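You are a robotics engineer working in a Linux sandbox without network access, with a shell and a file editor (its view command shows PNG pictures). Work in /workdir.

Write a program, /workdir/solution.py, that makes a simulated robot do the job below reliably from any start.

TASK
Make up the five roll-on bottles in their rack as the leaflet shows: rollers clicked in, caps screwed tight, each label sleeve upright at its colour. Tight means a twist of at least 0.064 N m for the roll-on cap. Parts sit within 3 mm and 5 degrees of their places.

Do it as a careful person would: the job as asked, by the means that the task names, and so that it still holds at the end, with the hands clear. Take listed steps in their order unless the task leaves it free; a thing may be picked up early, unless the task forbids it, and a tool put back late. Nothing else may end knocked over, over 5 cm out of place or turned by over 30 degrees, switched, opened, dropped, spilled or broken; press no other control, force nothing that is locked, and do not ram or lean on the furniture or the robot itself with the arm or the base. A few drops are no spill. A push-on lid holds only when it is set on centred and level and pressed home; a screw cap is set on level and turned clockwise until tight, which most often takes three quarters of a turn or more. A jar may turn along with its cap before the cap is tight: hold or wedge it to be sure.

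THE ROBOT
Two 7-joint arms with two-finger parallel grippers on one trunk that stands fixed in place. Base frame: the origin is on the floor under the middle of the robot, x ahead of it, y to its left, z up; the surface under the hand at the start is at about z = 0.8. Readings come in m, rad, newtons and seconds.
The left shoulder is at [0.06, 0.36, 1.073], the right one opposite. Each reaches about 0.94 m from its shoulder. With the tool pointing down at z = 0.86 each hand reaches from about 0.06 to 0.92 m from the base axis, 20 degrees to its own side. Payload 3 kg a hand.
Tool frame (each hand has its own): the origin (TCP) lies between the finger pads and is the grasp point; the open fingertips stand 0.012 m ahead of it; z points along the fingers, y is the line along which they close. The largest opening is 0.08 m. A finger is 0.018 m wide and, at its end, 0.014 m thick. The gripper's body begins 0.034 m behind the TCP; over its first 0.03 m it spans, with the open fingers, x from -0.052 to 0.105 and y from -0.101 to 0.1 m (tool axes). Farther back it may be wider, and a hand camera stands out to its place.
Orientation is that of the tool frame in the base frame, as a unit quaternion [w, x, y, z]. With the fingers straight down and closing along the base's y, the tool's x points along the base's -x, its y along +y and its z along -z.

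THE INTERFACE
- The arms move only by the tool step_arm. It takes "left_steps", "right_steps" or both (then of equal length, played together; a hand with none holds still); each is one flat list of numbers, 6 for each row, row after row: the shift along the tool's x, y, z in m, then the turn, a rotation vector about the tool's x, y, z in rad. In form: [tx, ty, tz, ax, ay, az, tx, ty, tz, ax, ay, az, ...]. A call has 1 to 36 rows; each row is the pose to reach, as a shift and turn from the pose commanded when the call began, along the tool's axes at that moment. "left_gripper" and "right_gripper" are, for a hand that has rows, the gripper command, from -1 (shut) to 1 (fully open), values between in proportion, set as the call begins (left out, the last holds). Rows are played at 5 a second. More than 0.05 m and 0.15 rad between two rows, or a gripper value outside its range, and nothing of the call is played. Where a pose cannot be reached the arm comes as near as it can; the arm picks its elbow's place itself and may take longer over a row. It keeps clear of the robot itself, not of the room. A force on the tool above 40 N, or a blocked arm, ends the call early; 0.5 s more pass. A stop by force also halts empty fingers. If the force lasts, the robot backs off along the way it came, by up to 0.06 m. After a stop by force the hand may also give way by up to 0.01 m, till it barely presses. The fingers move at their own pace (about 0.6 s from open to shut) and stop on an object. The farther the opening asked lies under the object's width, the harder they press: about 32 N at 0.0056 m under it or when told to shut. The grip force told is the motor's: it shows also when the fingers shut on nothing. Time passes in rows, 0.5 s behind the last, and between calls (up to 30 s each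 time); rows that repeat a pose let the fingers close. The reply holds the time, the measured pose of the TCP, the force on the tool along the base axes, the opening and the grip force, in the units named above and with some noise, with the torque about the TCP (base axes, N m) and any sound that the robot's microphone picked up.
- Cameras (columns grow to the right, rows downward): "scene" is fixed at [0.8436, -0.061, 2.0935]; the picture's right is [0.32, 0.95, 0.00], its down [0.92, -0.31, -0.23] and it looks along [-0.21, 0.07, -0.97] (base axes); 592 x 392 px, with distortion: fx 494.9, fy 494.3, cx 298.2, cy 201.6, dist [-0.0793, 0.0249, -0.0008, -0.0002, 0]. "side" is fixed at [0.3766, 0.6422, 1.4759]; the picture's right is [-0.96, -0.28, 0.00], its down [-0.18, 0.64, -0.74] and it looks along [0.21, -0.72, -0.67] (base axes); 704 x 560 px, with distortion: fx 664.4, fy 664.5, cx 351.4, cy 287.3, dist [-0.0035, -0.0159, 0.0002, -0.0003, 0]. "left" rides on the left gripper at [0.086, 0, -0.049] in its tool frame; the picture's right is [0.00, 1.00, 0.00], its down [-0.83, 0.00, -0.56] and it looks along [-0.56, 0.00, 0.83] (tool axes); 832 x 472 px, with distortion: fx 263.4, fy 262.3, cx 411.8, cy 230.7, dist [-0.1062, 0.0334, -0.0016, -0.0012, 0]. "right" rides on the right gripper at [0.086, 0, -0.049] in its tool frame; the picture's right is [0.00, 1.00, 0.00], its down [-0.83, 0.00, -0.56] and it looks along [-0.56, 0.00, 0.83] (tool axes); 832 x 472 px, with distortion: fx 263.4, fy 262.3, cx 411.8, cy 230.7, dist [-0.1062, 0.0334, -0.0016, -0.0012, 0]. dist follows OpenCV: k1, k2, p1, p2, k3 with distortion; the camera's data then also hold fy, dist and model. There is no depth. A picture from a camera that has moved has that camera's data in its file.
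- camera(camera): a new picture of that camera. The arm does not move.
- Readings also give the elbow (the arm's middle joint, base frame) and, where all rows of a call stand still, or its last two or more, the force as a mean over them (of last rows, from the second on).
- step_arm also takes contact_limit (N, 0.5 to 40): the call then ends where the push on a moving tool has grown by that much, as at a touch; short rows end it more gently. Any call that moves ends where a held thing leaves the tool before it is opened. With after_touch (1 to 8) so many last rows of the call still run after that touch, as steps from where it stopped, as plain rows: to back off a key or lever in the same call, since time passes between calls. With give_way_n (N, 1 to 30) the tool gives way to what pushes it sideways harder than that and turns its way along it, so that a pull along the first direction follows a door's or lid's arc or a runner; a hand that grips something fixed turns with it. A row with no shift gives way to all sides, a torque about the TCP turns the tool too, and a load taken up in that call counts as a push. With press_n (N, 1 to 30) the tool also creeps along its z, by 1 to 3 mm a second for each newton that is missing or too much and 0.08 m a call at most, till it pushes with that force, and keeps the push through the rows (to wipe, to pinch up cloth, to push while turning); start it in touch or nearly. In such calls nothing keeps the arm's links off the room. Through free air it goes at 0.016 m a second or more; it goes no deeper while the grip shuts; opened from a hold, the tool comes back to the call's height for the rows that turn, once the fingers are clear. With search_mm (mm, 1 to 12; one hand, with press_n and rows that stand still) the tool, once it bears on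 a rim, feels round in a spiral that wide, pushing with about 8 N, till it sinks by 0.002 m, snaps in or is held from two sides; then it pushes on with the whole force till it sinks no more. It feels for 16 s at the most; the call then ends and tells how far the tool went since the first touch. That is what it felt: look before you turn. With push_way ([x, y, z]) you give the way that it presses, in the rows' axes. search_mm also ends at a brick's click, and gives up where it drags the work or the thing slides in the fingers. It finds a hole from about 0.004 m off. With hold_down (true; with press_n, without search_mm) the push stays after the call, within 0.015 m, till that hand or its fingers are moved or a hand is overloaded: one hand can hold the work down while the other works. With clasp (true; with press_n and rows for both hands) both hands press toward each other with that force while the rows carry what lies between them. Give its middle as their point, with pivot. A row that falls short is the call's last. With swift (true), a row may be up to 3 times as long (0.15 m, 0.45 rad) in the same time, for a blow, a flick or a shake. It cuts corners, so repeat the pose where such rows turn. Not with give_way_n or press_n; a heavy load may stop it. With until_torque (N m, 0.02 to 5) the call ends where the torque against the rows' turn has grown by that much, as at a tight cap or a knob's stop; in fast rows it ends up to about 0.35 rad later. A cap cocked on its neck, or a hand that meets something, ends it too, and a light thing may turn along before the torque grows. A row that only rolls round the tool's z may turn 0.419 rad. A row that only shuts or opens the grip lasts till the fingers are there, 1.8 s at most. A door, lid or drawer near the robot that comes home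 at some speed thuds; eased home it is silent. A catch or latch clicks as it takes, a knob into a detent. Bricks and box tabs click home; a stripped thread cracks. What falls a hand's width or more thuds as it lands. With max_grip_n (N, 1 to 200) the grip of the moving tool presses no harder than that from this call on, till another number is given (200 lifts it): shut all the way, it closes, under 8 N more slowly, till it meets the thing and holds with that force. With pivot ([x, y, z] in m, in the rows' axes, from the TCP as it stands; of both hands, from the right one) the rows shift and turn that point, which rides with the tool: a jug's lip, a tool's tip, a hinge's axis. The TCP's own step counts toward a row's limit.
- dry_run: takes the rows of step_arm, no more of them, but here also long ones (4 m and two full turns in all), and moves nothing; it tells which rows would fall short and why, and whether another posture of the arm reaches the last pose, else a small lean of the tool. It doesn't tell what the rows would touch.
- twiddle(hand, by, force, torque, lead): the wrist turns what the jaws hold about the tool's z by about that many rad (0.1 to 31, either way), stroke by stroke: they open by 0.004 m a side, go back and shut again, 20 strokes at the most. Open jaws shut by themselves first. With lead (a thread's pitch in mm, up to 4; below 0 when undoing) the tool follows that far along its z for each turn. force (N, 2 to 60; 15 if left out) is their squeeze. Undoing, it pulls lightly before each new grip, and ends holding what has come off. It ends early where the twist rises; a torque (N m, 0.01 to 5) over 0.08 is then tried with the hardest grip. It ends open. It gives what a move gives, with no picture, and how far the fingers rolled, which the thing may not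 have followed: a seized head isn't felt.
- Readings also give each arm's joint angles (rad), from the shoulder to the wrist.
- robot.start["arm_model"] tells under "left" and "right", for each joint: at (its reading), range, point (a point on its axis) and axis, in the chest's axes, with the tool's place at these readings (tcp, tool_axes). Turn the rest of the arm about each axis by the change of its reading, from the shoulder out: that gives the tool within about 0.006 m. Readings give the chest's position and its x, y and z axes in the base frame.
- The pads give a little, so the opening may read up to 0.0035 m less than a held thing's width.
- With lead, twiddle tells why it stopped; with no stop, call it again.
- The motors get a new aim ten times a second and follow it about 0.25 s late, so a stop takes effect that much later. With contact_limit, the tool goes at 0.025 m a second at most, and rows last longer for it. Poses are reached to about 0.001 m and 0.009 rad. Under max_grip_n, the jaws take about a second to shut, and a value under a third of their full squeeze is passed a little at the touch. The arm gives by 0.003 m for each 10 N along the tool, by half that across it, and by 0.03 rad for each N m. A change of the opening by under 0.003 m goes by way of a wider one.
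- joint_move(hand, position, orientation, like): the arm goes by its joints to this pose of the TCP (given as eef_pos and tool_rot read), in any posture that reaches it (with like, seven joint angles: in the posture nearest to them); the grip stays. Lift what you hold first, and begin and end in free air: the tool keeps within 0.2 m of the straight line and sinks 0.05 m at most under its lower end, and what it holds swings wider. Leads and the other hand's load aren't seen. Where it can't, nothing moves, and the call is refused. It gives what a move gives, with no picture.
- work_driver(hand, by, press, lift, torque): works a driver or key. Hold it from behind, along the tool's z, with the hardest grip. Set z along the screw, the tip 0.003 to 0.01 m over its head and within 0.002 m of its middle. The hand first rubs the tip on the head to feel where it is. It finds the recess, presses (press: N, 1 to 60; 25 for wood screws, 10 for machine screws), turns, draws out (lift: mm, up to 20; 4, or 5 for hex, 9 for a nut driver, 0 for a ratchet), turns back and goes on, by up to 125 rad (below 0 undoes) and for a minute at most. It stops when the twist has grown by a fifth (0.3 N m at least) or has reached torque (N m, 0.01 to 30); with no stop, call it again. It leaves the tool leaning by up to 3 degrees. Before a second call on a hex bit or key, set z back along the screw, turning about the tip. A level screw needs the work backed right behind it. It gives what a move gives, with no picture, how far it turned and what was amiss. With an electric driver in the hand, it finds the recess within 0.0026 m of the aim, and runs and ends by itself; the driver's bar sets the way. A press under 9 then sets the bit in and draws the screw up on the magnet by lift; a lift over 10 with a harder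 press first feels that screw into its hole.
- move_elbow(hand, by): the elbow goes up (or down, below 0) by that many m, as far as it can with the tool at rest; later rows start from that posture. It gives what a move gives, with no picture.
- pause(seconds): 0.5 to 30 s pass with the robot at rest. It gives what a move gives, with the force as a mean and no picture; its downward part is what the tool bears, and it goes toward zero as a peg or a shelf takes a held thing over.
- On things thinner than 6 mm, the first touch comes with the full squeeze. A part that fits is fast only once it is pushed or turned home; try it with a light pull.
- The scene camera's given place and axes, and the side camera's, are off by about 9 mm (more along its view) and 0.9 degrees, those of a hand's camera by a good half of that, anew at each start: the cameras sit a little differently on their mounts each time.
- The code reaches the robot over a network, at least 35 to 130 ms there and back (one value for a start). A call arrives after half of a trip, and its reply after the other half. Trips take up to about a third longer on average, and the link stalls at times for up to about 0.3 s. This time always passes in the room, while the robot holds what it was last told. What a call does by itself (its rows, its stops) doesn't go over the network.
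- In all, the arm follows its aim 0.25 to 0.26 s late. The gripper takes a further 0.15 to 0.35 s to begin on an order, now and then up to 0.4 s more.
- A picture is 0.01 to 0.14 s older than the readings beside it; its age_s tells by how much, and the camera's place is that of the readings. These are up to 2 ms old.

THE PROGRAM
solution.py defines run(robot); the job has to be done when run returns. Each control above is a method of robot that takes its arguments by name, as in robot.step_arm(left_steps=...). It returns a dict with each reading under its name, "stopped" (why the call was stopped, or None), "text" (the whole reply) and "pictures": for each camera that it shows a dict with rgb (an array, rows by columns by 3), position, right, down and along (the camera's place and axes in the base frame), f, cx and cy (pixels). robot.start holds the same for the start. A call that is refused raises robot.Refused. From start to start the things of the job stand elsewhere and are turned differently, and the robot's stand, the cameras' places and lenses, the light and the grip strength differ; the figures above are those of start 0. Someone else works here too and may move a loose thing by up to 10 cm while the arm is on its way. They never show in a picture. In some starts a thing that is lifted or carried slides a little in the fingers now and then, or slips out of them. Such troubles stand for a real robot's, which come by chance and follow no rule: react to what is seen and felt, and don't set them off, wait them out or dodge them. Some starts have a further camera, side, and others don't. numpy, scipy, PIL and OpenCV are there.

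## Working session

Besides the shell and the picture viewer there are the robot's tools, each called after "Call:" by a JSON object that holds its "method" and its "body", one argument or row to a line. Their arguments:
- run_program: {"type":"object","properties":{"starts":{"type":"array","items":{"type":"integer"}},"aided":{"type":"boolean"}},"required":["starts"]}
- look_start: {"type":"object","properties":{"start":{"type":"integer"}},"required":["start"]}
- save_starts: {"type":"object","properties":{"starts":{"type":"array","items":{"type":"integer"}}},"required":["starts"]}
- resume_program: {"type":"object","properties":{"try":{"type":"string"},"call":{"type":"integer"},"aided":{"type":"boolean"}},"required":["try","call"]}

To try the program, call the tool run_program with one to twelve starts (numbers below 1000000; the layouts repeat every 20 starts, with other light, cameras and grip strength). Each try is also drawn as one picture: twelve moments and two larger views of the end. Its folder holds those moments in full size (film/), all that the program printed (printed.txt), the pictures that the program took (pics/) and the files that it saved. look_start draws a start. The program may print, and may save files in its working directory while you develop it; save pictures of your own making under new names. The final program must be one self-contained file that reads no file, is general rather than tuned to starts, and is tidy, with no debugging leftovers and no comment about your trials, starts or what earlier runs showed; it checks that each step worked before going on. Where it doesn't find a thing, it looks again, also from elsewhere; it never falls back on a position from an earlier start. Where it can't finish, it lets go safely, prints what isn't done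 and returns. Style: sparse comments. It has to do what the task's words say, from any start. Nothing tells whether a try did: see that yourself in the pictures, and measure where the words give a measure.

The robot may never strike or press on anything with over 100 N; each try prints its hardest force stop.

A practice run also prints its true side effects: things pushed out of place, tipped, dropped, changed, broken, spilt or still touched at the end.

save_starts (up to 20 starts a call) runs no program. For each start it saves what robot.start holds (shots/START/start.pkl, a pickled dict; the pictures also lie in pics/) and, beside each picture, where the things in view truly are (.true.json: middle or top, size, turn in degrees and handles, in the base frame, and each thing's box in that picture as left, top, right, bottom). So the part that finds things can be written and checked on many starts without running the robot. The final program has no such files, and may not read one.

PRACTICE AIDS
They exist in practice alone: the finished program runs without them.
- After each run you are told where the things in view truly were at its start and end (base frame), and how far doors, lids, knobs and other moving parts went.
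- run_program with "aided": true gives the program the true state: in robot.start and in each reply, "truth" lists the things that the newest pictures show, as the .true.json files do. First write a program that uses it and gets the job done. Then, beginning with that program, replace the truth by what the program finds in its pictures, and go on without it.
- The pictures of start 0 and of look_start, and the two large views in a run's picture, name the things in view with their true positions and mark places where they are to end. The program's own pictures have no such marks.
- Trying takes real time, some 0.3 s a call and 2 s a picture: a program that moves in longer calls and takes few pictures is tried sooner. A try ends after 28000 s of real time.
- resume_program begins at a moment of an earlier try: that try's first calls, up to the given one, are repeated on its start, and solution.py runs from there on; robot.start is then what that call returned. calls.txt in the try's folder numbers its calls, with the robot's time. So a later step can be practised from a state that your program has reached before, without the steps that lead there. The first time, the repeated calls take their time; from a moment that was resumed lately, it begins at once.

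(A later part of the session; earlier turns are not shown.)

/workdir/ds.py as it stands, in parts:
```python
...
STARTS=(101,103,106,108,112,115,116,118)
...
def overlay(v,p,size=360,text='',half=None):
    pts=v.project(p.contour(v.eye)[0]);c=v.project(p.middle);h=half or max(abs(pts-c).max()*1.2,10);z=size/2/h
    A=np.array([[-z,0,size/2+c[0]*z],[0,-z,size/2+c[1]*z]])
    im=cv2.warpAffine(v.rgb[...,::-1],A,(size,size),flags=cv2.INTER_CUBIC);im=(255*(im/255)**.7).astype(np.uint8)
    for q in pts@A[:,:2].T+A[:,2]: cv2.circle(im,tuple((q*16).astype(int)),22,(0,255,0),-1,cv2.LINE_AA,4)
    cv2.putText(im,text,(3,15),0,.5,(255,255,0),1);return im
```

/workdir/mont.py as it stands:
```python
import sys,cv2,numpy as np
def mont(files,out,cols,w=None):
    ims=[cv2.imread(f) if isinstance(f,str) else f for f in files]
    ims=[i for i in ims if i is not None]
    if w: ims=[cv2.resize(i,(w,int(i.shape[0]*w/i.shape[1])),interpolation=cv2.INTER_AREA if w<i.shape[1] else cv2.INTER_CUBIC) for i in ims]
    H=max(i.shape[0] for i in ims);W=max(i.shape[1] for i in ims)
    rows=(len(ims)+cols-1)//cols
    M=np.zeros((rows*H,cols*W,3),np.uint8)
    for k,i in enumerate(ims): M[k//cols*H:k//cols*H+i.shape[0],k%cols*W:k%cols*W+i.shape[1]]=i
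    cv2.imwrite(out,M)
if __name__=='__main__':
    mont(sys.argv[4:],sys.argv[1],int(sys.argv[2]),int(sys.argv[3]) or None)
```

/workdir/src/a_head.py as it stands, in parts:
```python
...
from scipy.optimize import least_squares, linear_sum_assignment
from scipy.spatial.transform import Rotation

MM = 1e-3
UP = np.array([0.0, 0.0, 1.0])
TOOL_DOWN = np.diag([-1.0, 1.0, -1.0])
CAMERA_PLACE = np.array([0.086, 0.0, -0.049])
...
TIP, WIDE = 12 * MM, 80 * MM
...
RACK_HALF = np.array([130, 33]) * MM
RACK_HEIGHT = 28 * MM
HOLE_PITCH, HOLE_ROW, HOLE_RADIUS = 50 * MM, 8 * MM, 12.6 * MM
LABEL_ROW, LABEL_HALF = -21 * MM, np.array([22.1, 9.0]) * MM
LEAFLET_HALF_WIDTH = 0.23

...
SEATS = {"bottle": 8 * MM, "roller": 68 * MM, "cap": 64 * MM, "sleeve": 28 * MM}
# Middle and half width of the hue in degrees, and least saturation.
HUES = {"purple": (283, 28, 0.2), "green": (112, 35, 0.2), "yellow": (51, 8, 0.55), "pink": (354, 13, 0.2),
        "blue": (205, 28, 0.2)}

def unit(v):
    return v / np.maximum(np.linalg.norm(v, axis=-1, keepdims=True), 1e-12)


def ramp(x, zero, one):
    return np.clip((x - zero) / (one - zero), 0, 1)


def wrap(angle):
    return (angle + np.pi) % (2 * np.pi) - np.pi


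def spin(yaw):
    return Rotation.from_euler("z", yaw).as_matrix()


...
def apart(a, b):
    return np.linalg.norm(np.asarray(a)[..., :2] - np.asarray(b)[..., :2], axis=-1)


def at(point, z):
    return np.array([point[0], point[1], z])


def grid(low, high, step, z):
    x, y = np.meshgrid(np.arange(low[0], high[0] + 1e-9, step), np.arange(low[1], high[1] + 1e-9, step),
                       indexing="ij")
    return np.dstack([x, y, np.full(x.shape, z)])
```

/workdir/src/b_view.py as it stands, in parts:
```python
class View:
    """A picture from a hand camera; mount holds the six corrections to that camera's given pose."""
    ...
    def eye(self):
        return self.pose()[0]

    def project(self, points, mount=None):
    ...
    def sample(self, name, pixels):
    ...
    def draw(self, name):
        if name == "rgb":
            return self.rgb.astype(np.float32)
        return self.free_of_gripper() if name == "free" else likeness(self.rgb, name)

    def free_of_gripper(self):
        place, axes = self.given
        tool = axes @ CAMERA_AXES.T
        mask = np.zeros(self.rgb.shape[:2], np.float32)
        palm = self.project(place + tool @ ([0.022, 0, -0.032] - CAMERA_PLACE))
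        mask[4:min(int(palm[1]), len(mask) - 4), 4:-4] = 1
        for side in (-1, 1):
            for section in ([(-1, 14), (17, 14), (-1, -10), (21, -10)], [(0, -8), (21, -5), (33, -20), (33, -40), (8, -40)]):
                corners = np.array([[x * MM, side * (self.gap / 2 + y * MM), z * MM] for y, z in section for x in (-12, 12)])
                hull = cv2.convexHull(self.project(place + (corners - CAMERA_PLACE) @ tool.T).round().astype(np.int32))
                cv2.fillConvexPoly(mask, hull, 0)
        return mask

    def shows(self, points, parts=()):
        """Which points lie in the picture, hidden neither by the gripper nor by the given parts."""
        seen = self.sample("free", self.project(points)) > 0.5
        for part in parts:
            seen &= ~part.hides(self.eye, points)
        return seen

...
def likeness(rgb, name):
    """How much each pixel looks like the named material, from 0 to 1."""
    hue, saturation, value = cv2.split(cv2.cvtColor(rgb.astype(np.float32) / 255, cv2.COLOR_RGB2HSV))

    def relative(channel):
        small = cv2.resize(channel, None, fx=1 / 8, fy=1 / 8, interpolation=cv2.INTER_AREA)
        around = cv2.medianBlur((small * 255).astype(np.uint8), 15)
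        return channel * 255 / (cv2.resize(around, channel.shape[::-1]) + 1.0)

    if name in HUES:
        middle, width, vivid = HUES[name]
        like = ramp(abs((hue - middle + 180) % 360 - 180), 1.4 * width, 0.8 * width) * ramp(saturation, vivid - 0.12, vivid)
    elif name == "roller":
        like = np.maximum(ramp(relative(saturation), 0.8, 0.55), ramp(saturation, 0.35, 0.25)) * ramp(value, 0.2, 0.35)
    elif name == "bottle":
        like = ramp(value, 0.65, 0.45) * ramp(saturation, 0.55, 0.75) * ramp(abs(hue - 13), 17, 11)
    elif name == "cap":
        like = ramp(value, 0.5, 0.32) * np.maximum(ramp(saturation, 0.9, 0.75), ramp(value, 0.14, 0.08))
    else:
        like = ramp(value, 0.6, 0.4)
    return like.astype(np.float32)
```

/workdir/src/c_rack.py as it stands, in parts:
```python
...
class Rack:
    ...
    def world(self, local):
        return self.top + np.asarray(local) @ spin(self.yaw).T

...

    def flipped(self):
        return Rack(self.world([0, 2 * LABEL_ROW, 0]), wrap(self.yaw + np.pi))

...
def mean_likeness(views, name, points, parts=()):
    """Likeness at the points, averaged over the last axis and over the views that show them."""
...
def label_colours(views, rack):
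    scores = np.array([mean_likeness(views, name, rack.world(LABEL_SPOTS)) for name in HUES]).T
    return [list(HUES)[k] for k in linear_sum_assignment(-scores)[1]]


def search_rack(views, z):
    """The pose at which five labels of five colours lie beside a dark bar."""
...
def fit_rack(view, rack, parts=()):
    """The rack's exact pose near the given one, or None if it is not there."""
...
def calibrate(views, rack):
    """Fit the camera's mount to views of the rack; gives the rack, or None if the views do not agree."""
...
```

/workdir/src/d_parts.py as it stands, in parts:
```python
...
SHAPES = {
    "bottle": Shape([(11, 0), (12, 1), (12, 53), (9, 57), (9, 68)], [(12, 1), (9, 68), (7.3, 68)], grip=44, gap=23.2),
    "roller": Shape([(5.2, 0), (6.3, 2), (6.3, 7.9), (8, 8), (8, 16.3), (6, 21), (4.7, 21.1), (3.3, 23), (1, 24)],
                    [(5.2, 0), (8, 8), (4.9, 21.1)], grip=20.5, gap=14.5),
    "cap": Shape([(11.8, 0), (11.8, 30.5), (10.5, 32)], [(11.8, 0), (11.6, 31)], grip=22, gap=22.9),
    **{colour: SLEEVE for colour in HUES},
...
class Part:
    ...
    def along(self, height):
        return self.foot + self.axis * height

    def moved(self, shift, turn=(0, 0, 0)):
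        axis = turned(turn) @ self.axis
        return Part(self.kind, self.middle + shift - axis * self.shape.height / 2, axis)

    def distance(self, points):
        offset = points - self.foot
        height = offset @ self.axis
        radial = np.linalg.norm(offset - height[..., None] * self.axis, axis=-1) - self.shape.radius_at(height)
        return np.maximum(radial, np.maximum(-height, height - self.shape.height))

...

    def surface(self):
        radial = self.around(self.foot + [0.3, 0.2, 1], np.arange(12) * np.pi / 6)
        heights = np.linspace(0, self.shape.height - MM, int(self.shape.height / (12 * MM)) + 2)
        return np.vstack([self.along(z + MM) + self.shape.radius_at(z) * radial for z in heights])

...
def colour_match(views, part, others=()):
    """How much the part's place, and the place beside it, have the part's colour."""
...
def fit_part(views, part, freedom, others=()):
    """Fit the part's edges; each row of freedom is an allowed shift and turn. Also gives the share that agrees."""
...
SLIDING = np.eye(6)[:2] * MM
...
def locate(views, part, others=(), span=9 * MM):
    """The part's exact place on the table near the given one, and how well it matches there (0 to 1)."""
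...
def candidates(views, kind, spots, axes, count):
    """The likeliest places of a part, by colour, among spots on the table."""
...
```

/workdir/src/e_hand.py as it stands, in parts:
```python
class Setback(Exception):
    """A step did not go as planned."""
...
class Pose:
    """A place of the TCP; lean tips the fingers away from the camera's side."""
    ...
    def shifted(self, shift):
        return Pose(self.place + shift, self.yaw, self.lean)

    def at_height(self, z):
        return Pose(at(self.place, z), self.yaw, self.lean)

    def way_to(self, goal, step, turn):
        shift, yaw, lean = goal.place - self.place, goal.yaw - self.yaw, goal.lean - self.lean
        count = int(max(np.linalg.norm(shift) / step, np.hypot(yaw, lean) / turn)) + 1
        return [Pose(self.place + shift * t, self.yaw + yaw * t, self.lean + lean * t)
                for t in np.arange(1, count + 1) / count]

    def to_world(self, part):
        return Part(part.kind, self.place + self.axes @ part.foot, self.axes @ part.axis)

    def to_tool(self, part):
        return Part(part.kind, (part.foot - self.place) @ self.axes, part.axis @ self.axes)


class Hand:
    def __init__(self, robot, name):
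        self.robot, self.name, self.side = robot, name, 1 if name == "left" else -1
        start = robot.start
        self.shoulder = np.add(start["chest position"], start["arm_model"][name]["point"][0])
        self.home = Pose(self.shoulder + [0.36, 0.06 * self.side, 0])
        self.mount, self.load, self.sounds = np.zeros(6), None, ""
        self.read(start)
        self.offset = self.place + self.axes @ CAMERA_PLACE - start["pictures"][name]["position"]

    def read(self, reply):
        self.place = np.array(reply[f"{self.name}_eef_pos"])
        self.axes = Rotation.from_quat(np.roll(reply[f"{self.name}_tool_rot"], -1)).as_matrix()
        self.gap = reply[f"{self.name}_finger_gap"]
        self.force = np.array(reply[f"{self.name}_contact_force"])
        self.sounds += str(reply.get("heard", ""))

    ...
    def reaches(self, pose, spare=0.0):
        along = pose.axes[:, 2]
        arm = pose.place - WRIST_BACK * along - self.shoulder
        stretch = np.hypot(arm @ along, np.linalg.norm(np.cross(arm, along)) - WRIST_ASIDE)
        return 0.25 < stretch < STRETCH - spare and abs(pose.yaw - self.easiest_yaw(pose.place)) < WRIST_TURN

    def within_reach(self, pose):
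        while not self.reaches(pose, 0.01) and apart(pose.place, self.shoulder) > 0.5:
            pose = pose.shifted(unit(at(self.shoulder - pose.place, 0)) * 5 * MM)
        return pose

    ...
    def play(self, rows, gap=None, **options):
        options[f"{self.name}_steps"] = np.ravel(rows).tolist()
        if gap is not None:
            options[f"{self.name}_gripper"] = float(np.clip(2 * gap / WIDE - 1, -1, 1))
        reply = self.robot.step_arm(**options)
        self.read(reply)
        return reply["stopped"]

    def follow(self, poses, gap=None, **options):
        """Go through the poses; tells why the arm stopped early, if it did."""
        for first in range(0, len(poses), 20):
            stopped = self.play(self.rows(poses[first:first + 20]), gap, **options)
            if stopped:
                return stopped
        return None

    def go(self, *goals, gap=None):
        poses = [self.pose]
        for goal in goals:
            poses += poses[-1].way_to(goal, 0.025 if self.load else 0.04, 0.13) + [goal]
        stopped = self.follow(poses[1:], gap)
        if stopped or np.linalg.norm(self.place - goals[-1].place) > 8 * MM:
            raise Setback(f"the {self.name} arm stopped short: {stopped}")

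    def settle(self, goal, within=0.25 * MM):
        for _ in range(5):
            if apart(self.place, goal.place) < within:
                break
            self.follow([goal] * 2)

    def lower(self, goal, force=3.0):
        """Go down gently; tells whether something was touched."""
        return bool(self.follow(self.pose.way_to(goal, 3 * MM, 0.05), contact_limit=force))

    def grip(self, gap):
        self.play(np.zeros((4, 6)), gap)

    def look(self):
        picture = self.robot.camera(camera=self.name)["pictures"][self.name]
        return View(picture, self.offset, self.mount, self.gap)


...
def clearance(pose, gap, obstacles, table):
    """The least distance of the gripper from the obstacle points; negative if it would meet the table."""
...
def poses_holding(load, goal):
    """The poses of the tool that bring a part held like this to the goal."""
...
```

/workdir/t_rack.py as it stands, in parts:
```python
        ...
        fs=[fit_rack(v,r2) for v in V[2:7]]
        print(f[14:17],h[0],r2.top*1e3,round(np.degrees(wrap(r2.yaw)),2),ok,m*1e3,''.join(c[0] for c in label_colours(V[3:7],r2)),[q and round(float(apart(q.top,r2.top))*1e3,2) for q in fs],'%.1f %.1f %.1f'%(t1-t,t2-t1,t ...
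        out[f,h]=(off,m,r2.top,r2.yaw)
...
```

```bash
cd /workdir && python - <<'E'
s=open('src/e_hand.py').read()
s=s.replace('''        self.offset = self.place + self.axes @ CAMERA_PLACE - start["pictures"][name]["position"]
''','')
s=s.replace('self.mount, self.load, self.sounds = np.zeros(6), None, ""','self.mount, self.offsets, self.load, self.sounds = np.zeros(6), [], None, ""')
s=s.replace('''        return View(picture, self.offset, self.mount, self.gap)''','''        self.offsets.append(self.place + self.axes @ CAMERA_PLACE - picture["position"])
        DEV.picture(self, picture)  #DEV
        return View(picture, np.mean(self.offsets, 0), self.mount, self.gap)''')
s=s.replace('''        self.read(reply)
        return reply''','''        self.read(reply)
        DEV.call(self, reply, options)  #DEV
        return reply''')
open('src/e_hand.py','w').write(s)
s=open('src/b_view.py').read()
s=s.replace('''    else:
        like = ramp(value, 0.6, 0.4)''','''    elif name == "grey":
        like = ramp(value, 0.65, 0.5) * np.maximum(ramp(saturation, 0.55, 0.4), ramp(value, 0.14, 0.08))
    else:
        like = ramp(value, 0.6, 0.4)''')
s=s.replace('''            return self.rgb.astype(np.float32)
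''','''            return self.rgb.astype(np.float32)
        if name == "soft":
            return cv2.GaussianBlur(self.rgb.mean(2, dtype=np.float32), (0, 0), 1.5)
''')
s=s.replace("[(-1, 14), (17, 14), (-1, -10), (21, -10)], [(0, -8),","[(2, 14), (17, 14), (2, -10), (21, -10)], [(3, -8),")
open('src/b_view.py','w').write(s)
s=open('src/d_parts.py').read()
s=s.replace("grip=44","grip=48")
open('src/d_parts.py','w').write(s)
E
cat > src/f_bench.py <<'E'
@dataclass
class Leaflet:
    foot: np.ndarray
    yaw: float
    slope: float

    def surface(self, half_width, height, step):
        y, z, _ = grid((-half_width, 0), (half_width, height), step, 0).reshape(-1, 3).T
        return self.foot[..., None, :] + np.c_[z * self.slope, y, z] @ spin(self.yaw).T

    def covers(self, points):
        local = (points - self.foot) @ spin(self.yaw)
        return (local[..., 0] > -5 * MM) & (abs(local[..., 1]) < LEAFLET_HALF_WIDTH)


def fit_leaflet(views, rack):
    """The leaning plane behind the rack on which the views show the same print."""
    feet = rack.top - UP * RACK_HEIGHT + np.outer(np.arange(0.035, 0.2, 2 * MM), [1, 0, 0])
    fits = []
    for yaw in np.radians([-3, -1.5, 0, 1.5, 3]):
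        for slope in (0.25, 0.3, 0.35, 0.4):
            points = Leaflet(feet, yaw, slope).surface(0.17, 0.2, 0.017)
            seen = np.array([view.shows(points) for view in views])
            shades = np.array([view.sample("soft", view.project(points)) for view in views]) * seen
            shades /= np.percentile(shades, 90, axis=-1, keepdims=True) + 1
            spread = np.minimum(abs(shades - shades.sum(0) / np.maximum(seen.sum(0), 1)), 0.3) * seen
            error = (spread.sum((0, 2)) + 1) / (seen.sum((0, 2)) + 1)
            fits.append((error.min(), Leaflet(feet[error.argmin()], yaw, slope)))
    return min(fits, key=lambda fit: fit[0])[1]


class Bench:
    """What is known of the things on the table."""

    def __init__(self, rack, views):
        self.rack, self.table = rack, rack.top[2] - RACK_HEIGHT
        self.colours, self.leaflet = label_colours(views, rack), fit_leaflet(views, rack)
        self.done = [[] for _ in range(5)]
        self.loose, self.clutter, self.ground = [], np.zeros((0, 3)), np.zeros((0, 3))

    def seated(self, step, hole):
        return Part(self.colours[hole] if step == "sleeve" else step, at(self.rack.hole(hole), self.table + SEATS[step]))

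    def racked(self):
        return [self.seated(step, hole) for hole, steps in enumerate(self.done) for step in steps]

    def parts(self, but=None):
        return [part for part in self.loose + self.racked() if but is None or apart(part.middle, but.middle) > 8 * MM]

    def obstacles(self, but=None):
        return np.vstack([self.rack.surface(), self.leaflet.surface(LEAFLET_HALF_WIDTH, 0.3, 0.012), self.clutter]
                         + [part.surface() for part in self.parts(but)])

    def missing(self):
        kinds = [part.kind for part in self.parts()]
        return [kind for kind in SHAPES for _ in range((1 if kind in HUES else 5) - kinds.count(kind))]

    def find_rack(self, views):
        """Update the rack's pose, searching afresh if it has been moved; tells whether it was found."""
        def fitted(guess):
            nearest = sorted(views, key=lambda view: np.linalg.norm(view.eye - guess.top))[:3] if guess else []
            return next(filter(None, (fit_rack(view, guess, self.parts()) for view in nearest)), None)

        rack = fitted(self.rack) or fitted(search_rack(views, self.rack.top[2]))
        DEV.log('rack', rack and (rack.top - self.rack.top) * 1e3, rack and np.degrees(rack.yaw - self.rack.yaw))  #DEV
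        self.rack = rack or self.rack
        return rack is not None

    def find_parts(self, views):
        spots = grid((0.4, -0.6), (0.92, 0.62), 4 * MM, self.table).reshape(-1, 3)
        spots = spots[(self.rack.distance(spots) > 4 * MM) & ~self.leaflet.covers(spots)]
        self.loose = []
        self.add_parts(views, spots, [UP])
        tops = spots + UP * CLUTTER_HEIGHT
        tops = tops[mean_likeness(views, "grey", tops[:, None], self.parts()) > 0.7]
        for part in self.loose:
            tops = tops[part.distance(tops) > 6 * MM]
        self.clutter = tops
        self.ground = np.vstack([self.ground, self.rack.surface()] + [part.surface() for part in self.loose])

    def add_parts(self, views, spots, axes):
        def nearest(part):
            return sorted(views, key=lambda view: np.linalg.norm(view.eye - part.foot))[:4]

        found = []
        for kind in dict.fromkeys(self.missing()):
            shape = SHAPES[kind]
            front = [[-0.7 * shape.radius, 0, z * shape.radius] for z in (0.7, 1.7)]
            likely = spots[mean_likeness(views, kind, spots[:, None] + front) > 0.2]
            found += [locate(nearest(part), part, self.parts())
                      for part in candidates(views, kind, likely, axes, 3 + 2 * self.missing().count(kind))]
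        for part, match in sorted(found, key=lambda pair: -pair[1]):
            if match > 0.3 and part.kind in self.missing() and \
                    all(other.distance(part.surface()).min() > -3 * MM < other.distance(part.middle) for other in self.parts()):
                part, match = locate(nearest(part), part, self.parts(), 3 * MM)
                DEV.log('found', part.kind, part.foot * 1e3, part.axis, match)  #DEV
                if match > 0.48:
                    self.loose.append(part)

    def free_spots(self, near):
        """Empty places among the things on the table, the roomiest and nearest first."""
        hull = cv2.convexHull(self.ground[:, :2].astype(np.float32))
        spots = grid(self.ground.min(0), self.ground.max(0), 0.01, self.table).reshape(-1, 3)
        spots = spots[[cv2.pointPolygonTest(hull, tuple(spot[:2]), True) > 0.01 for spot in spots]]
        obstacles = self.obstacles()
        room = cKDTree(obstacles[:, :2]).query(spots[:, :2])[0]
        worth = np.minimum(room, 0.04) - 0.05 * apart(spots, near)
        return [spots[k] for k in np.argsort(-worth) if room[k] > 0.02]


E
python - <<'E'
s=open('/workdir/src/c_rack.py').read()
s=s.replace('''    def flipped(self):''','''    def surface(self):
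        return self.world(grid(-RACK_HALF, RACK_HALF, RACK_HALF[1] / 5.08, 0).reshape(-1, 3))

    def flipped(self):''').replace("grid(-RACK_HALF, RACK_HALF, RACK_HALF[1] / 5.08, 0)","grid(-RACK_HALF, RACK_HALF, 6.5 * MM, 0)")
open('/workdir/src/c_rack.py','w').write(s)
s=open('/workdir/src/a_head.py').read()
s=s.replace("LEAFLET_HALF_WIDTH = 0.23","LEAFLET_HALF_WIDTH, CLUTTER_HEIGHT = 0.23, 13 * MM").replace("from scipy.spatial.transform","from scipy.spatial import cKDTree\nfrom scipy.spatial.transform")
open('/workdir/src/a_head.py','w').write(s)
E
cat > src/g_job.py <<'E'
def grasp_of(kind, slant=0.0, height=None, aside=0.0):
    """A part in the tool frame, held at the given height and slanted against the fingers."""
    axis = np.array([-np.sin(slant), 0, -np.cos(slant)])
    return Part(kind, -axis * (height or SHAPES[kind].grip) + aside * np.cross([0, 1, 0], axis), axis)


def grasps_for(part):
    """The ways to hold a part, best first."""
    return [grasp_of(part.kind, slant) for slant in (0, 0.2, -0.2, 0.4)]


def opening(kind):
    return 2 * SHAPES[kind].radius + 8 * MM


class Job:
    def __init__(self, robot):
        self.hands = [Hand(robot, "left"), Hand(robot, "right")]
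        self.active, self.bench, self.surveys = None, None, 0

    @property
    def table(self):
        return self.bench.table if self.bench else TABLE_ABOUT

    def other(self, hand):
        return self.hands[hand is self.hands[0]]

    def room(self, pose, gap, obstacles):
        return clearance(pose, gap, obstacles, self.table)

    def travel(self, hand, goal, gap=None):
        """Go up, across and down to the goal, with the other arm out of the way."""
        if self.active is not hand:
            self.park(self.other(hand))
            self.active = hand
        self.cross(hand, goal, gap)

    def cross(self, hand, goal, gap=None):
        start = hand.pose
        hanging = max(TIP, hand.load.surface()[:, 2].max()) if hand.load else TIP
        safe = self.table + 0.085 + 0.025 * bool(self.bench and any(self.bench.done)) + hanging
        safe += 0.05 * max(abs(start.lean), abs(goal.lean))
        if apart(start.place, goal.place) < 5 * MM and np.hypot(start.yaw - goal.yaw, start.lean - goal.lean) < 0.05:
            return hand.go(goal, goal, gap=gap)
        if start.place[2] < safe - 5 * MM:
            hand.go(start.at_height(safe))
        return hand.go(goal.at_height(max(safe, goal.place[2])), goal, gap=gap)

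    def park(self, hand):
        if np.linalg.norm(hand.place - hand.home.place) > 0.02:
            self.cross(hand, hand.home)

    def look_from(self, hand, place, yaw=0.0, lean=0.0):
        self.travel(hand, hand.within_reach(Pose(np.array(place), yaw, lean)), WIDE)
        return hand.look()

    def sweep(self, hand):
        x, z, yaw = [(0.6, 0.2, 0), (0.66, 0.17, 0.4), (0.55, 0.19, -0.3)][self.surveys % 3]
        return [self.look_from(hand, [x, hand.side * y, self.table + z], hand.side * yaw) for y in (0.37, 0.22, 0.07)]

    def feel_rack(self, hand, rack):
        """Touch the rack's top with the shut fingers to learn its height."""
        spot = min(rack.world([[-0.09, 0, 0], [0.09, 0, 0]]), key=lambda point: apart(point, hand.shoulder))
        self.travel(hand, Pose(spot + UP * (TIP + 0.025)), 0)
        touched = hand.lower(Pose(spot + UP * (TIP - 0.02)))
        height = hand.place[2] - TIP
        hand.go(hand.pose.shifted(UP * 0.06))
        DEV.log('rack height', height * 1e3)  #DEV
        if not touched:
            raise Setback("the rack is not where it was seen")
        return Rack(at(rack.top, height), rack.yaw)

    def get_bearings(self):
        """Find the rack, calibrate both hand cameras on it and take stock of the table."""
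        views, close_views, height = [], [], None
        for hand in self.hands[::-1] if self.surveys % 2 else self.hands:
            sweep = self.sweep(hand)
            rack = search_rack(sweep, height or TABLE_ABOUT + RACK_HEIGHT)
            if rack is None:
                raise Setback("the rack is not in sight")
            if height is None:
                rack = self.feel_rack(hand, rack)
                height = rack.top[2]
            close = [self.look_from(hand, rack.top + shift, yaw, lean) for shift, yaw, lean in CALIBRATION_VIEWS]
            rack = calibrate(close + sweep[-1:], rack)
            DEV.log('calibrated', hand.name, hand.mount * 1e3, rack and rack.top * 1e3, rack and np.degrees(rack.yaw))  #DEV
            if rack is None:
                raise Setback("the views of the rack do not agree")
            views, close_views = views + sweep, close_views + close
        self.bench = Bench(rack, close_views)
        DEV.log('leaflet', (self.bench.leaflet.foot - rack.top) * 1e3, self.bench.leaflet.yaw, self.bench.leaflet.slope)  #DEV
        self.bench.find_parts(views)

    def survey(self):
        self.surveys += 1
        views = self.sweep(self.active)
        views += self.sweep(self.other(self.active))
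        self.bench.find_rack(views)
        self.bench.find_parts(views)

    def plan(self, hand, load, goal, gap, least=2.5 * MM):
        """The roomiest pose that has the load at the goal, or None."""
        obstacles, best, found = self.bench.obstacles(goal), -np.inf, None
        for pose in map(hand.unwound, poses_holding(load, goal)):
            if hand.reaches(pose) and hand.reaches(pose.shifted(UP * 0.08), -5 * MM):
                room = self.room(pose, gap, obstacles)
                worth = min(room, 12 * MM) - 3 * MM * abs(pose.yaw)
                if room > least and worth > best:
                    best, found = worth, pose
        return found

    def plan_grasp(self, hand, part):
        plans = ((load, self.plan(hand, load, part, opening(part.kind))) for load in grasps_for(part))
        return next((plan for plan in plans if plan[1]), None)

    def sight(self, hand, part):
        """Look at a loose part again and note exactly where it is."""
        found, match = locate([hand.look()], part, self.bench.parts(part))
        DEV.log('sight', part.kind, found.foot * 1e3, (found.foot - part.foot) * 1e3, match)  #DEV
        if match < 0.42:
            raise Setback(f"the {part.kind} part is not where it was seen")
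        part.foot, part.axis = found.foot, found.axis

    def pick(self, hand, part):
        def aim():
            plan = self.plan_grasp(hand, part)
            if plan is None:
                raise Setback(f"no room to grip the {part.kind} part")
            return plan

        self.travel(hand, aim()[1].at_height(self.table + 0.105), opening(part.kind))
        self.sight(hand, part)
        load, pose = aim()
        above = pose.at_height(part.surface()[:, 2].max() + TIP + 8 * MM)
        self.travel(hand, above)
        hand.settle(above, 0.8 * MM)
        if hand.lower(pose):
            raise Setback(f"something is in the way at the {part.kind} part")
        self.sight(hand, part)
        hand.settle(Pose(part.foot - pose.axes @ load.foot, pose.yaw, pose.lean), 0.4 * MM)
        hand.grip(0)
        load.foot = hand.pose.to_tool(part).foot * [1, 0, 1]
        DEV.log('load', load.foot * 1e3, load.axis, hand.gap * 1e3)  #DEV
        hand.load, hand.sounds = load, ""
        self.bench.loose.remove(part)
        self.check_grip(hand)

    def check_grip(self, hand):
        if hand.gap < hand.load.shape.gap / 2:
            kind, hand.load = hand.load.kind, None
            raise Setback(f"the {kind} part is not in the fingers")

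    def load_has_slid(self, hand, view):
        self.check_grip(hand)
        expected = hand.pose.to_world(hand.load)
        found, agreement = fit_part([view], expected, SLIDING)
        DEV.log('held', expected.kind, (found.foot - expected.foot) @ hand.axes * 1e3, agreement, hand.gap * 1e3)  #DEV
        return agreement < 0.35 or apart(found.foot, expected.foot) > 1.5 * MM

    def release(self, hand):
        hand.grip(opening(hand.load.kind) - 2 * MM)
        hand.load = None

    def relay(self, hand, part, taker, keep_clear=None):
        """Stand a part on a free spot where the taker can grip it squarely."""
        plan = self.plan_grasp(hand, part)
        if plan is None:
            raise Setback(f"no room to grip the {part.kind} part")
        for spot in self.bench.free_spots(part.foot):
            goal, gap = Part(part.kind, spot), opening(part.kind)
            if (keep_clear or self.bench.rack).distance(spot) > 0.04 and taker.reaches(Pose(spot + UP * 0.02), 0.01) \
                    and self.plan(hand, plan[0], goal, gap, 5 * MM) and self.plan(taker, grasp_of(part.kind), goal, gap, 5 * MM):
                break
        else:
            raise Setback("no free spot on the table")
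        DEV.log('RELAY', hand.name, part.kind, part.foot * 1e3, spot * 1e3)  #DEV
        self.pick(hand, part)
        pose = self.plan(hand, hand.load, goal, gap)
        self.travel(hand, pose.shifted(UP * 0.02))
        self.load_has_slid(hand, hand.look())
        hand.lower(pose.shifted(UP * -2 * MM), 2)
        self.release(hand)
        self.bench.loose.append(goal)

    def plan_insertion(self, hand, load, step, hole):
        """The pose in which to let go of a part over its hole; a sleeve slides the last of the way by itself."""
        seat = self.bench.seated(step, hole)
        for short in RELEASE_SHORT[step]:
            goal = seat.moved(UP * short)
            pose = self.plan(hand, load, goal, opening(load.kind) - 2 * MM, 1.5 * MM)
            if pose:
                return pose
        return None

    def insert(self, hand, step, hole):
        bench = self.bench
        mouth = self.table + MOUTHS[step]
        pose = self.plan_insertion(hand, hand.load, step, hole)
        if pose is None:
            raise Setback(f"no room to put in the {step}")
        depth = pose.to_world(hand.load).foot[2]

        def with_foot_at(z):
            return Pose(at(bench.rack.hole(hole), z) - pose.axes @ hand.load.foot, pose.yaw, pose.lean)

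        self.travel(hand, with_foot_at(mouth + 0.018))
        view = hand.look()
        self.load_has_slid(hand, view)
        if not bench.find_rack([view]):
            raise Setback("the rack is not in sight")
        hand.lower(with_foot_at(mouth + 2.5 * MM))
        hand.settle(with_foot_at(mouth + 2.5 * MM))
        hand.lower(with_foot_at(depth - (0 if step == "sleeve" else 2 * MM)))
        short = hand.pose.to_world(hand.load).foot[2] - depth
        DEV.log('short', short * 1e3)  #DEV
        if short > 4 * MM:
            raise Setback(f"the {step} does not go in")

    def click_roller(self, hand, hole):
        ball = self.bench.seated("roller", hole).along(SHAPES["roller"].height)
        home = Pose(ball + UP * TIP, hand.pose.yaw)
        hand.go(home.shifted(UP * 0.01))
        hand.grip(0)
        hand.lower(home.shifted(UP * -0.015), 12)
        proud = hand.place[2] - home.place[2]
        DEV.log('click', proud * 1e3, hand.sounds)  #DEV
        hand.go(home.shifted(UP * 0.015))

    def screw_cap(self, hand, hole):
        gap = opening("cap")
        seat = self.bench.seated("cap", hole)
        obstacles = self.bench.obstacles(seat)
        place = seat.along(26 * MM)
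        yaws = []
        for way in (1, -1):
            yaw = 0
            while abs(yaw) < 1.5 and hand.reaches(Pose(place, yaw + 0.1 * way), -8 * MM) and \
                    self.room(Pose(place, yaw + 0.1 * way), gap, obstacles) > 4 * MM:
                yaw += 0.1 * way
            yaws.append(yaw)
        DEV.log('yaws', *yaws)  #DEV
        total = 0
        for _ in range(30):
            stroke = hand.pose.yaw - yaws[1]
            press = 7 if total < 10 else 18
            if stroke > 0.2:
                before = hand.pose.yaw
                turns = np.r_[np.zeros(5), np.linspace(0, stroke, int(stroke / 0.2) + 2)[1:]]
                stopped = hand.play(np.outer(turns, np.eye(6)[5]), press_n=press, until_torque=0.11)
                if not stopped:
                    hand.play(np.zeros((6, 6)), press_n=1)
                total += before - hand.pose.yaw
                DEV.log('stroke', total, hand.place * 1e3, stopped)  #DEV
                if stopped:
                    break
            place = at(hand.place, hand.place[2])
            hand.grip(gap)
            hand.load = None
            hand.go(Pose(place, yaws[0]))
            hand.settle(Pose(place, yaws[0]), 0.4 * MM)
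            hand.grip(0)
        hand.grip(gap)
        hand.load = None

    def check_seated(self, hand, step, hole):
        hand.go(hand.pose.at_height(self.table + 0.125))
        view = hand.look()
        self.bench.done[hole].append(step)
        self.bench.find_rack([view])
        seat = self.bench.seated(step, hole)
        found, agreement = fit_part([view], seat, np.eye(6)[2:3] * MM, self.bench.parts(seat))
        DEV.log('seated', step, hole, (found.foot - seat.foot) * 1e3, agreement, colour_match([view], found)[0])  #DEV

    def install(self, hand, part, step, hole):
        DEV.log('INSTALL', hand.name, step, hole, part.foot * 1e3)  #DEV
        self.pick(hand, part)
        self.insert(hand, step, hole)
        if step == "cap":
            self.screw_cap(hand, hole)
        else:
            self.release(hand)
        if step == "roller":
            self.click_roller(hand, hole)
        self.check_seated(hand, step, hole)

    def serves(self, hand, rack, hole, spare=0.0):
        return hand.reaches(Pose(rack.hole(hole) + UP * 0.06), spare)

    def bring_rack_in_reach(self):
        """Slide the empty rack the least distance that brings every hole within reach."""
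        rack = self.bench.rack
        shifts = sorted(grid((-0.04, -0.04), (0, 0.04), 2 * MM, 0).reshape(-1, 3), key=np.linalg.norm)
        goals = (Rack(rack.top + shift, rack.yaw) for shift in shifts if np.linalg.norm(shift) < 0.042)
        goal = next(goal for goal in goals
                    if all(any(self.serves(hand, goal, hole, 8 * MM) for hand in self.hands) for hole in range(5)))
        DEV.log('PULL', (goal.top - rack.top) * 1e3)  #DEV
        if apart(goal.top, rack.top) < 3 * MM:
            return
        for part in list(self.bench.loose):
            if goal.distance(part.surface()).min() < 6 * MM:
                hand = min(self.hands, key=lambda hand: apart(hand.shoulder, part.foot))
                self.relay(hand, part, hand, goal)

        def pinch(web):
            rack = self.bench.rack
            return Pose(rack.hole(web) + UP * 3 * MM, wrap(2 * rack.yaw + np.pi) / 2)

        web, hand = next((web, hand) for web in (1.5, 2.5, 0.5, 3.5) for hand in self.hands if hand.reaches(pinch(web)))
        self.travel(hand, pinch(web).shifted(UP * 0.05), HOLE_PITCH - 14 * MM)
        self.bench.find_rack([hand.look()])
        hand.go(pinch(web).shifted(UP * 0.013))
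        hand.settle(pinch(web).shifted(UP * 0.013))
        if hand.lower(pinch(web)):
            raise Setback("the fingers miss the rack's holes")
        hand.grip(0)
        hand.follow(hand.pose.way_to(pinch(web).shifted(goal.top - self.bench.rack.top), 4 * MM, 0.1), contact_limit=15)
        hand.grip(HOLE_PITCH - 14 * MM)
        hand.go(hand.pose.shifted(UP * 0.02), hand.pose.shifted(UP * 0.07))
        self.bench.rack = goal
        self.bench.find_rack([hand.look()])

    def advance(self, step):
        """Put one more part of this step in its place, or bring one to the hand that can."""
        bench, choices = self.bench, []
        wanted = {hole: bench.seated(step, hole).kind for hole in range(5) if step not in bench.done[hole]}
        for part in [part for part in bench.loose if part.kind in wanted.values()]:
            grasps = {hand: plan[0] for hand in self.hands if (plan := self.plan_grasp(hand, part))}
            for hole in [hole for hole, kind in wanted.items() if kind == part.kind]:
                takers = [hand for hand in self.hands if self.serves(hand, bench.rack, hole)]
                for hand, load in grasps.items():
                    for taker in takers:
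                        cost = 8 * (taker is not hand) + 20 * abs(load.axis[0]) + len(grasps) + len(takers) \
                            + 0.5 * (hand is not self.active) + apart(taker.shoulder, bench.rack.hole(hole)) + 0.2 * part.foot[0]
                        choices.append((cost, hand, part, taker, hole))
        if not choices:
            raise Setback(f"no {step} within reach")
        _, hand, part, taker, hole = min(choices, key=lambda choice: choice[0])
        if taker is hand:
            self.install(hand, part, step, hole)
        else:
            self.relay(hand, part, taker)

    def work(self):
        self.get_bearings()
        if self.bench.missing():
            self.survey()
        self.bring_rack_in_reach()
        for step in SEATS:
            while any(step not in done for done in self.bench.done):
                DEV.checkpoint(self)  #DEV
                self.advance(step)
        self.park(self.active)


def run(robot):
    DEV.begin(robot)  #DEV
    Job(robot).work()
E
python - <<'E'
s=open('/workdir/src/a_head.py').read()
s=s.replace("# Middle and half",'''MOUTHS = {"bottle": 28 * MM, "roller": 76 * MM, "cap": 92 * MM, "sleeve": 96 * MM}
RELEASE_SHORT = {"bottle": [0, 8 * MM], "roller": [1 * MM], "cap": [7 * MM], "sleeve": [16 * MM, 30 * MM, 45 * MM]}
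# Middle and half''')
s=s.replace('''

def unit''','''# Shift from the middle of the rack's top, yaw and lean.
CALIBRATION_VIEWS = [([-0.04, 0.07, 0.1], 1.1, 0), ([-0.04, 0.05, 0.1], -0.6, 0), ([-0.06, 0, 0.12], 0, -0.35),
                     ([-0.04, -0.07, 0.1], -1.1, 0), ([-0.03, -0.06, 0.09], 0.3, 0)]


def unit''').replace("MM = 1e-3\n","MM = 1e-3\nTABLE_ABOUT = 0.8\n")
open('/workdir/src/a_head.py','w').write(s)
E
cat > dev.py <<'E'


class Dev:
    def begin(s, robot):
        import time
        np.set_printoptions(suppress=True, precision=2, linewidth=200)
        s.f = open('out.txt', 'w'); s.n = 0; s.p = 0; s.g = open('log.pkl', 'wb'); s.truth = robot.start.get('truth') or []; s.cpu = time.process_time
    def log(s, *a):
        print(f'#{s.n} p{s.p-1}', *[round(float(x), 2) if isinstance(x, (float, np.floating)) else x for x in a], file=s.f, flush=True)
    def dump(s, *a):
        import pickle
        pickle.dump(a, s.g); s.g.flush()
    def picture(s, hand, pic):
        s.n += 1; s.p += 1
        s.dump('pic', s.n, hand.name, {**pic, 'rgb': None}, np.mean(hand.offsets, 0), hand.mount.copy(), hand.gap, hand.place, hand.axes, hand.load and vars(hand.load))
    def checkpoint(s, job):
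        b = job.bench
        s.dump('state', s.n, dict(rack=vars(b.rack), table=b.table, colours=b.colours, leaflet=vars(b.leaflet), done=b.done, loose=[vars(p) for p in b.loose], clutter=b.clutter, ground=b.ground,
               mounts=[h.mount for h in job.hands], offsets=[np.mean(h.offsets, 0) for h in job.hands], active=job.hands.index(job.active)))
    def call(s, hand, d, o):
        s.n += 1; P = hand.pose; T = d.get('truth') or []
        near = lambda t: np.hypot(*(np.array(t['centre']) - P.place)[:2]) < .02 and 'rack' not in t['name']
        tr = ['%s%s y%d t%d' % (t['name'][-4:], np.round((t['centre'] - P.place) * 1e3).astype(int), t['yaw'], t['tilt']) for t in T if near(t)]
        tr += ['MOVED %s%s y%d t%d' % (t['name'], t['centre'], t['yaw'], t['tilt']) for t in T if not near(t) and not any(u['name'] == t['name'] and np.linalg.norm(np.subtract(u['centre'], t['centre'])) < .0025 for u in s.truth)]
        s.truth = s.truth + [t for t in T if t not in s.truth and not near(t)] + [t for t in T if near(t) and hand.load is None and t not in s.truth]
        ex = [l[:230].replace("the force on the tool changed by as much as was asked; the commanded pose now lies on the row's line, as far along as the tool got", 'CONTACT') for l in d['text'].split('\n') if not l.startswith(('time', 'left_', 'right_', 'chest', 'left joints', 'right joints'))]
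        print(f'   {s.n} t{d["time"]:.0f}', hand.name[0], np.round(P.place * 1e3, 1), '%.2f %.2f' % (P.yaw, P.lean), 'F', hand.force, 'T', d[hand.name + '_torque'][2], 'g%.1f' % (hand.gap * 1e3),
              *[f'{k[:5]}={v}' for k, v in o.items() if not k.startswith(hand.name)], *ex, *tr, file=s.f, flush=True)


DEV = Dev()
E
cat > build.py <<'E'
import sys,glob
s=''.join(open(f).read() for f in sorted(glob.glob('src/*.py')))
if 'final' in sys.argv: s=''.join(l for l in s.splitlines(True) if '#DEV' not in l)
else: s+=open('dev.py').read()
open('solution.py','w').write(s); compile(s,'s','exec'); print(len(s.splitlines()),'lines')
E
python build.py; sed -i 's/\[a-d\]_/[a-g]_/' ds.py; cat >> ds.py <<'E'
class _D:
    quiet=False
    def log(s,*a):
        if not s.quiet: print(*[round(float(x), 2) if isinstance(x, (float, np.floating)) else x for x in a])
DEV=_D()
E
python - <<'E'
exec(open('/workdir/ds.py').read())
DEV.quiet=True;ims=[]
for s in STARTS:
    V,rack,T=load(s);t=time.time()
    b=Bench(rack,V['left'][3:7]+V['right'][3:7]);t1=time.time()
    b.find_parts(V['left'][:3]+V['right'][:3]);t2=time.time()
    sp=b.free_spots(np.array([.6,0,.8]))
    print(s,(b.leaflet.foot-rack.top)[0],b.leaflet.yaw,b.leaflet.slope,b.missing(),[k for k,f in T if min([9]+[apart(p.foot,f) for p in b.loose if p.kind==k])>.002],len(b.clutter),len(sp),'%.1f %.1f'%(t1-t,t2-t1))
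    im=np.full((330,740,3),255,np.uint8);P=lambda p:(int((.62-p[1])*600),int((.93-p[0])*600))
    for p in sp: cv2.circle(im,P(p),1,(0,200,0))
    for p in b.obstacles(): cv2.circle(im,P(p),0,(0,0,0))
    for p in b.loose: cv2.putText(im,p.kind[:2],P(p.foot),0,.4,(0,0,255))
    ims.append(im)
mont(ims,'tmp/m.png',2)
E
```

```text
1168 lines
101 0.07900000000000007 0.026179938779914945 0.25 ['roller'] ['roller'] 403 397 0.8 5.7
103 0.06900000000000006 0.0 0.25 ['roller'] [] 493 391 0.6 5.5
106 0.08700000000000008 0.05235987755982989 0.25 ['bottle'] ['bottle'] 358 444 0.6 5.6
108 0.06300000000000006 0.0 0.25 [] [] 527 615 0.6 5.9
112 0.06700000000000006 0.026179938779914945 0.25 ['bottle'] ['bottle'] 726 390 0.6 5.8
115 0.06900000000000006 -0.026179938779914945 0.25 [] [] 507 403 0.6 6.2
116 0.07300000000000006 -0.026179938779914945 0.25 [] [] 632 440 0.6 5.5
118 0.07300000000000006 0.026179938779914945 0.25 ['bottle'] ['bottle'] 558 378 0.5 5.4
```

View /workdir/tmp/m.png

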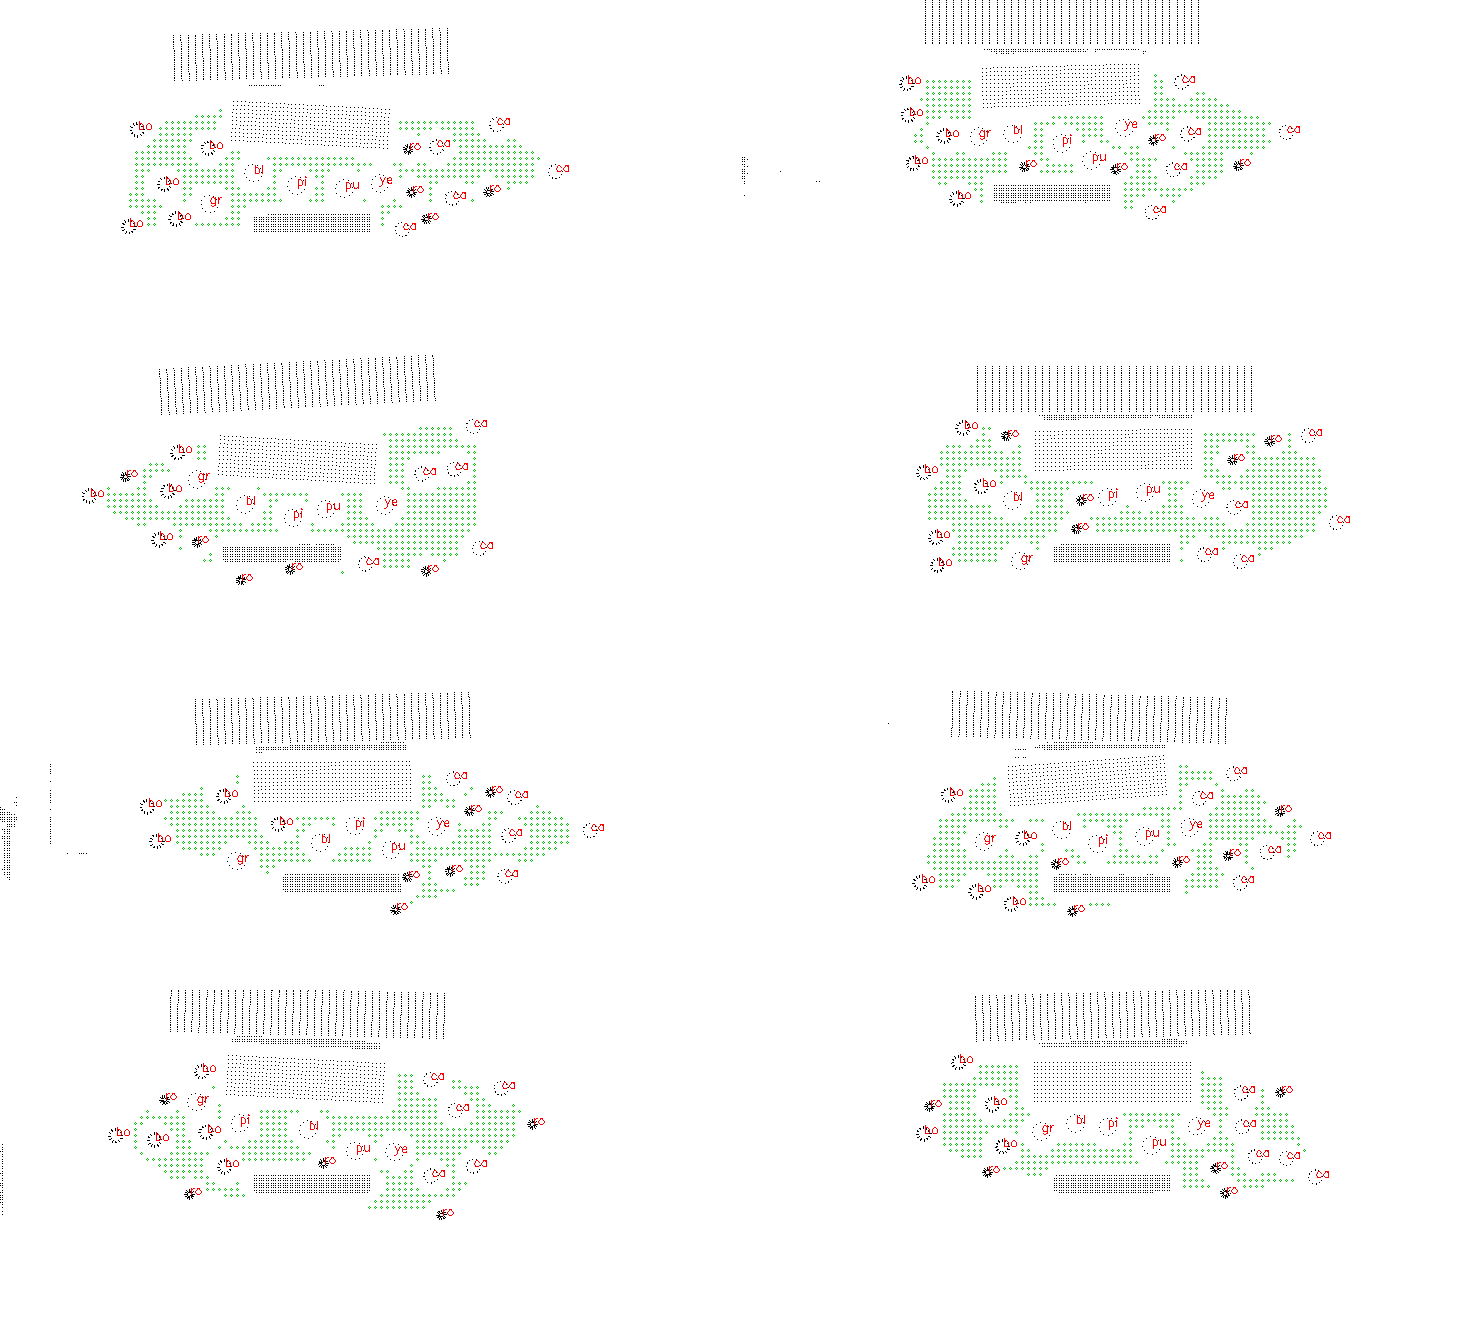

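```bash
cd /workdir && wc -l src/* dev.py
```

```text
   71 src/a_head.py
  121 src/b_view.py
  142 src/c_rack.py
  180 src/d_parts.py
  156 src/e_hand.py
  110 src/f_bench.py
  357 src/g_job.py
   31 dev.py
 1168 total
```

```bash
cd /workdir && python - <<'E'
exec(open('/workdir/ds.py').read().replace("open(f).read()","open(f).read().replace('(0.25, 0.3, 0.35, 0.4)','np.arange(.1,.45,.025)')"))
ims=[];DEV.quiet=True
for s in (101,103,106,112,118):
    V,rack,T=load(s)
    b=Bench(rack,V['left'][3:7]+V['right'][3:7]);print(s,(b.leaflet.foot-rack.top)[0],b.leaflet.yaw,b.leaflet.slope)
    vs=V['left'][:3]+V['right'][:3];b.find_parts(vs)
    if s==103:
        v=V['left'][4];im=v.rgb[...,::-1].copy()
        for p in v.project(b.leaflet.surface(.21,0,.01)): cv2.circle(im,tuple(p.astype(int)),2,(0,255,0))
        ims.append(cv2.resize(cv2.rotate(im,cv2.ROTATE_180)[:,300:772],(330,330)))
        T=[('roller',np.array([.828,-.225,.8]))]
    for k,f in T:
        if min([9]+[apart(p.foot,f) for p in b.loose if p.kind==k])>.002:
            near=sorted(vs,key=lambda v:np.linalg.norm(v.eye-f))[:4]
            p,q=locate(near,Part(k,f),b.loose);print(s,k,f,q,colour_match(near,p,b.loose))
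            for v in near[:2]: ims.append(overlay(v,p,330,'%d %.2f'%(s,fit_part([v],p,SLIDING,b.loose)[1])))
mont(ims,'tmp/m.png',6)
E
```

```text
101 0.08900000000000008 0.05235987755982989 0.125
101 roller [0.56 0.45 0.8 ] 0.7317073170731707 (np.float64(0.9398852516623104), np.float64(0.1338980338152717))
103 0.07100000000000006 0.0 0.19999999999999998
103 roller [ 0.83 -0.23  0.8 ] 0.47239914206262257 (np.float64(0.3715335845947266), np.float64(0.003653505742549896))
106 0.08700000000000008 0.05235987755982989 0.175
106 bottle [0.61 0.42 0.8 ] 0.4474885844748858 (np.float64(0.6425149751746136), np.float64(0.1243671178817749))
112 0.06900000000000006 0.026179938779914945 0.15
112 bottle [0.59 0.31 0.8 ] 0.36145157609774037 (np.float64(0.43542725699288504), np.float64(0.13504342109926284))
118 0.07500000000000007 0.0 0.175
118 bottle [0.62 0.16 0.8 ] 0.4448051948051948 (np.float64(0.5718673706054688), np.float64(0.04310633196975246))
```

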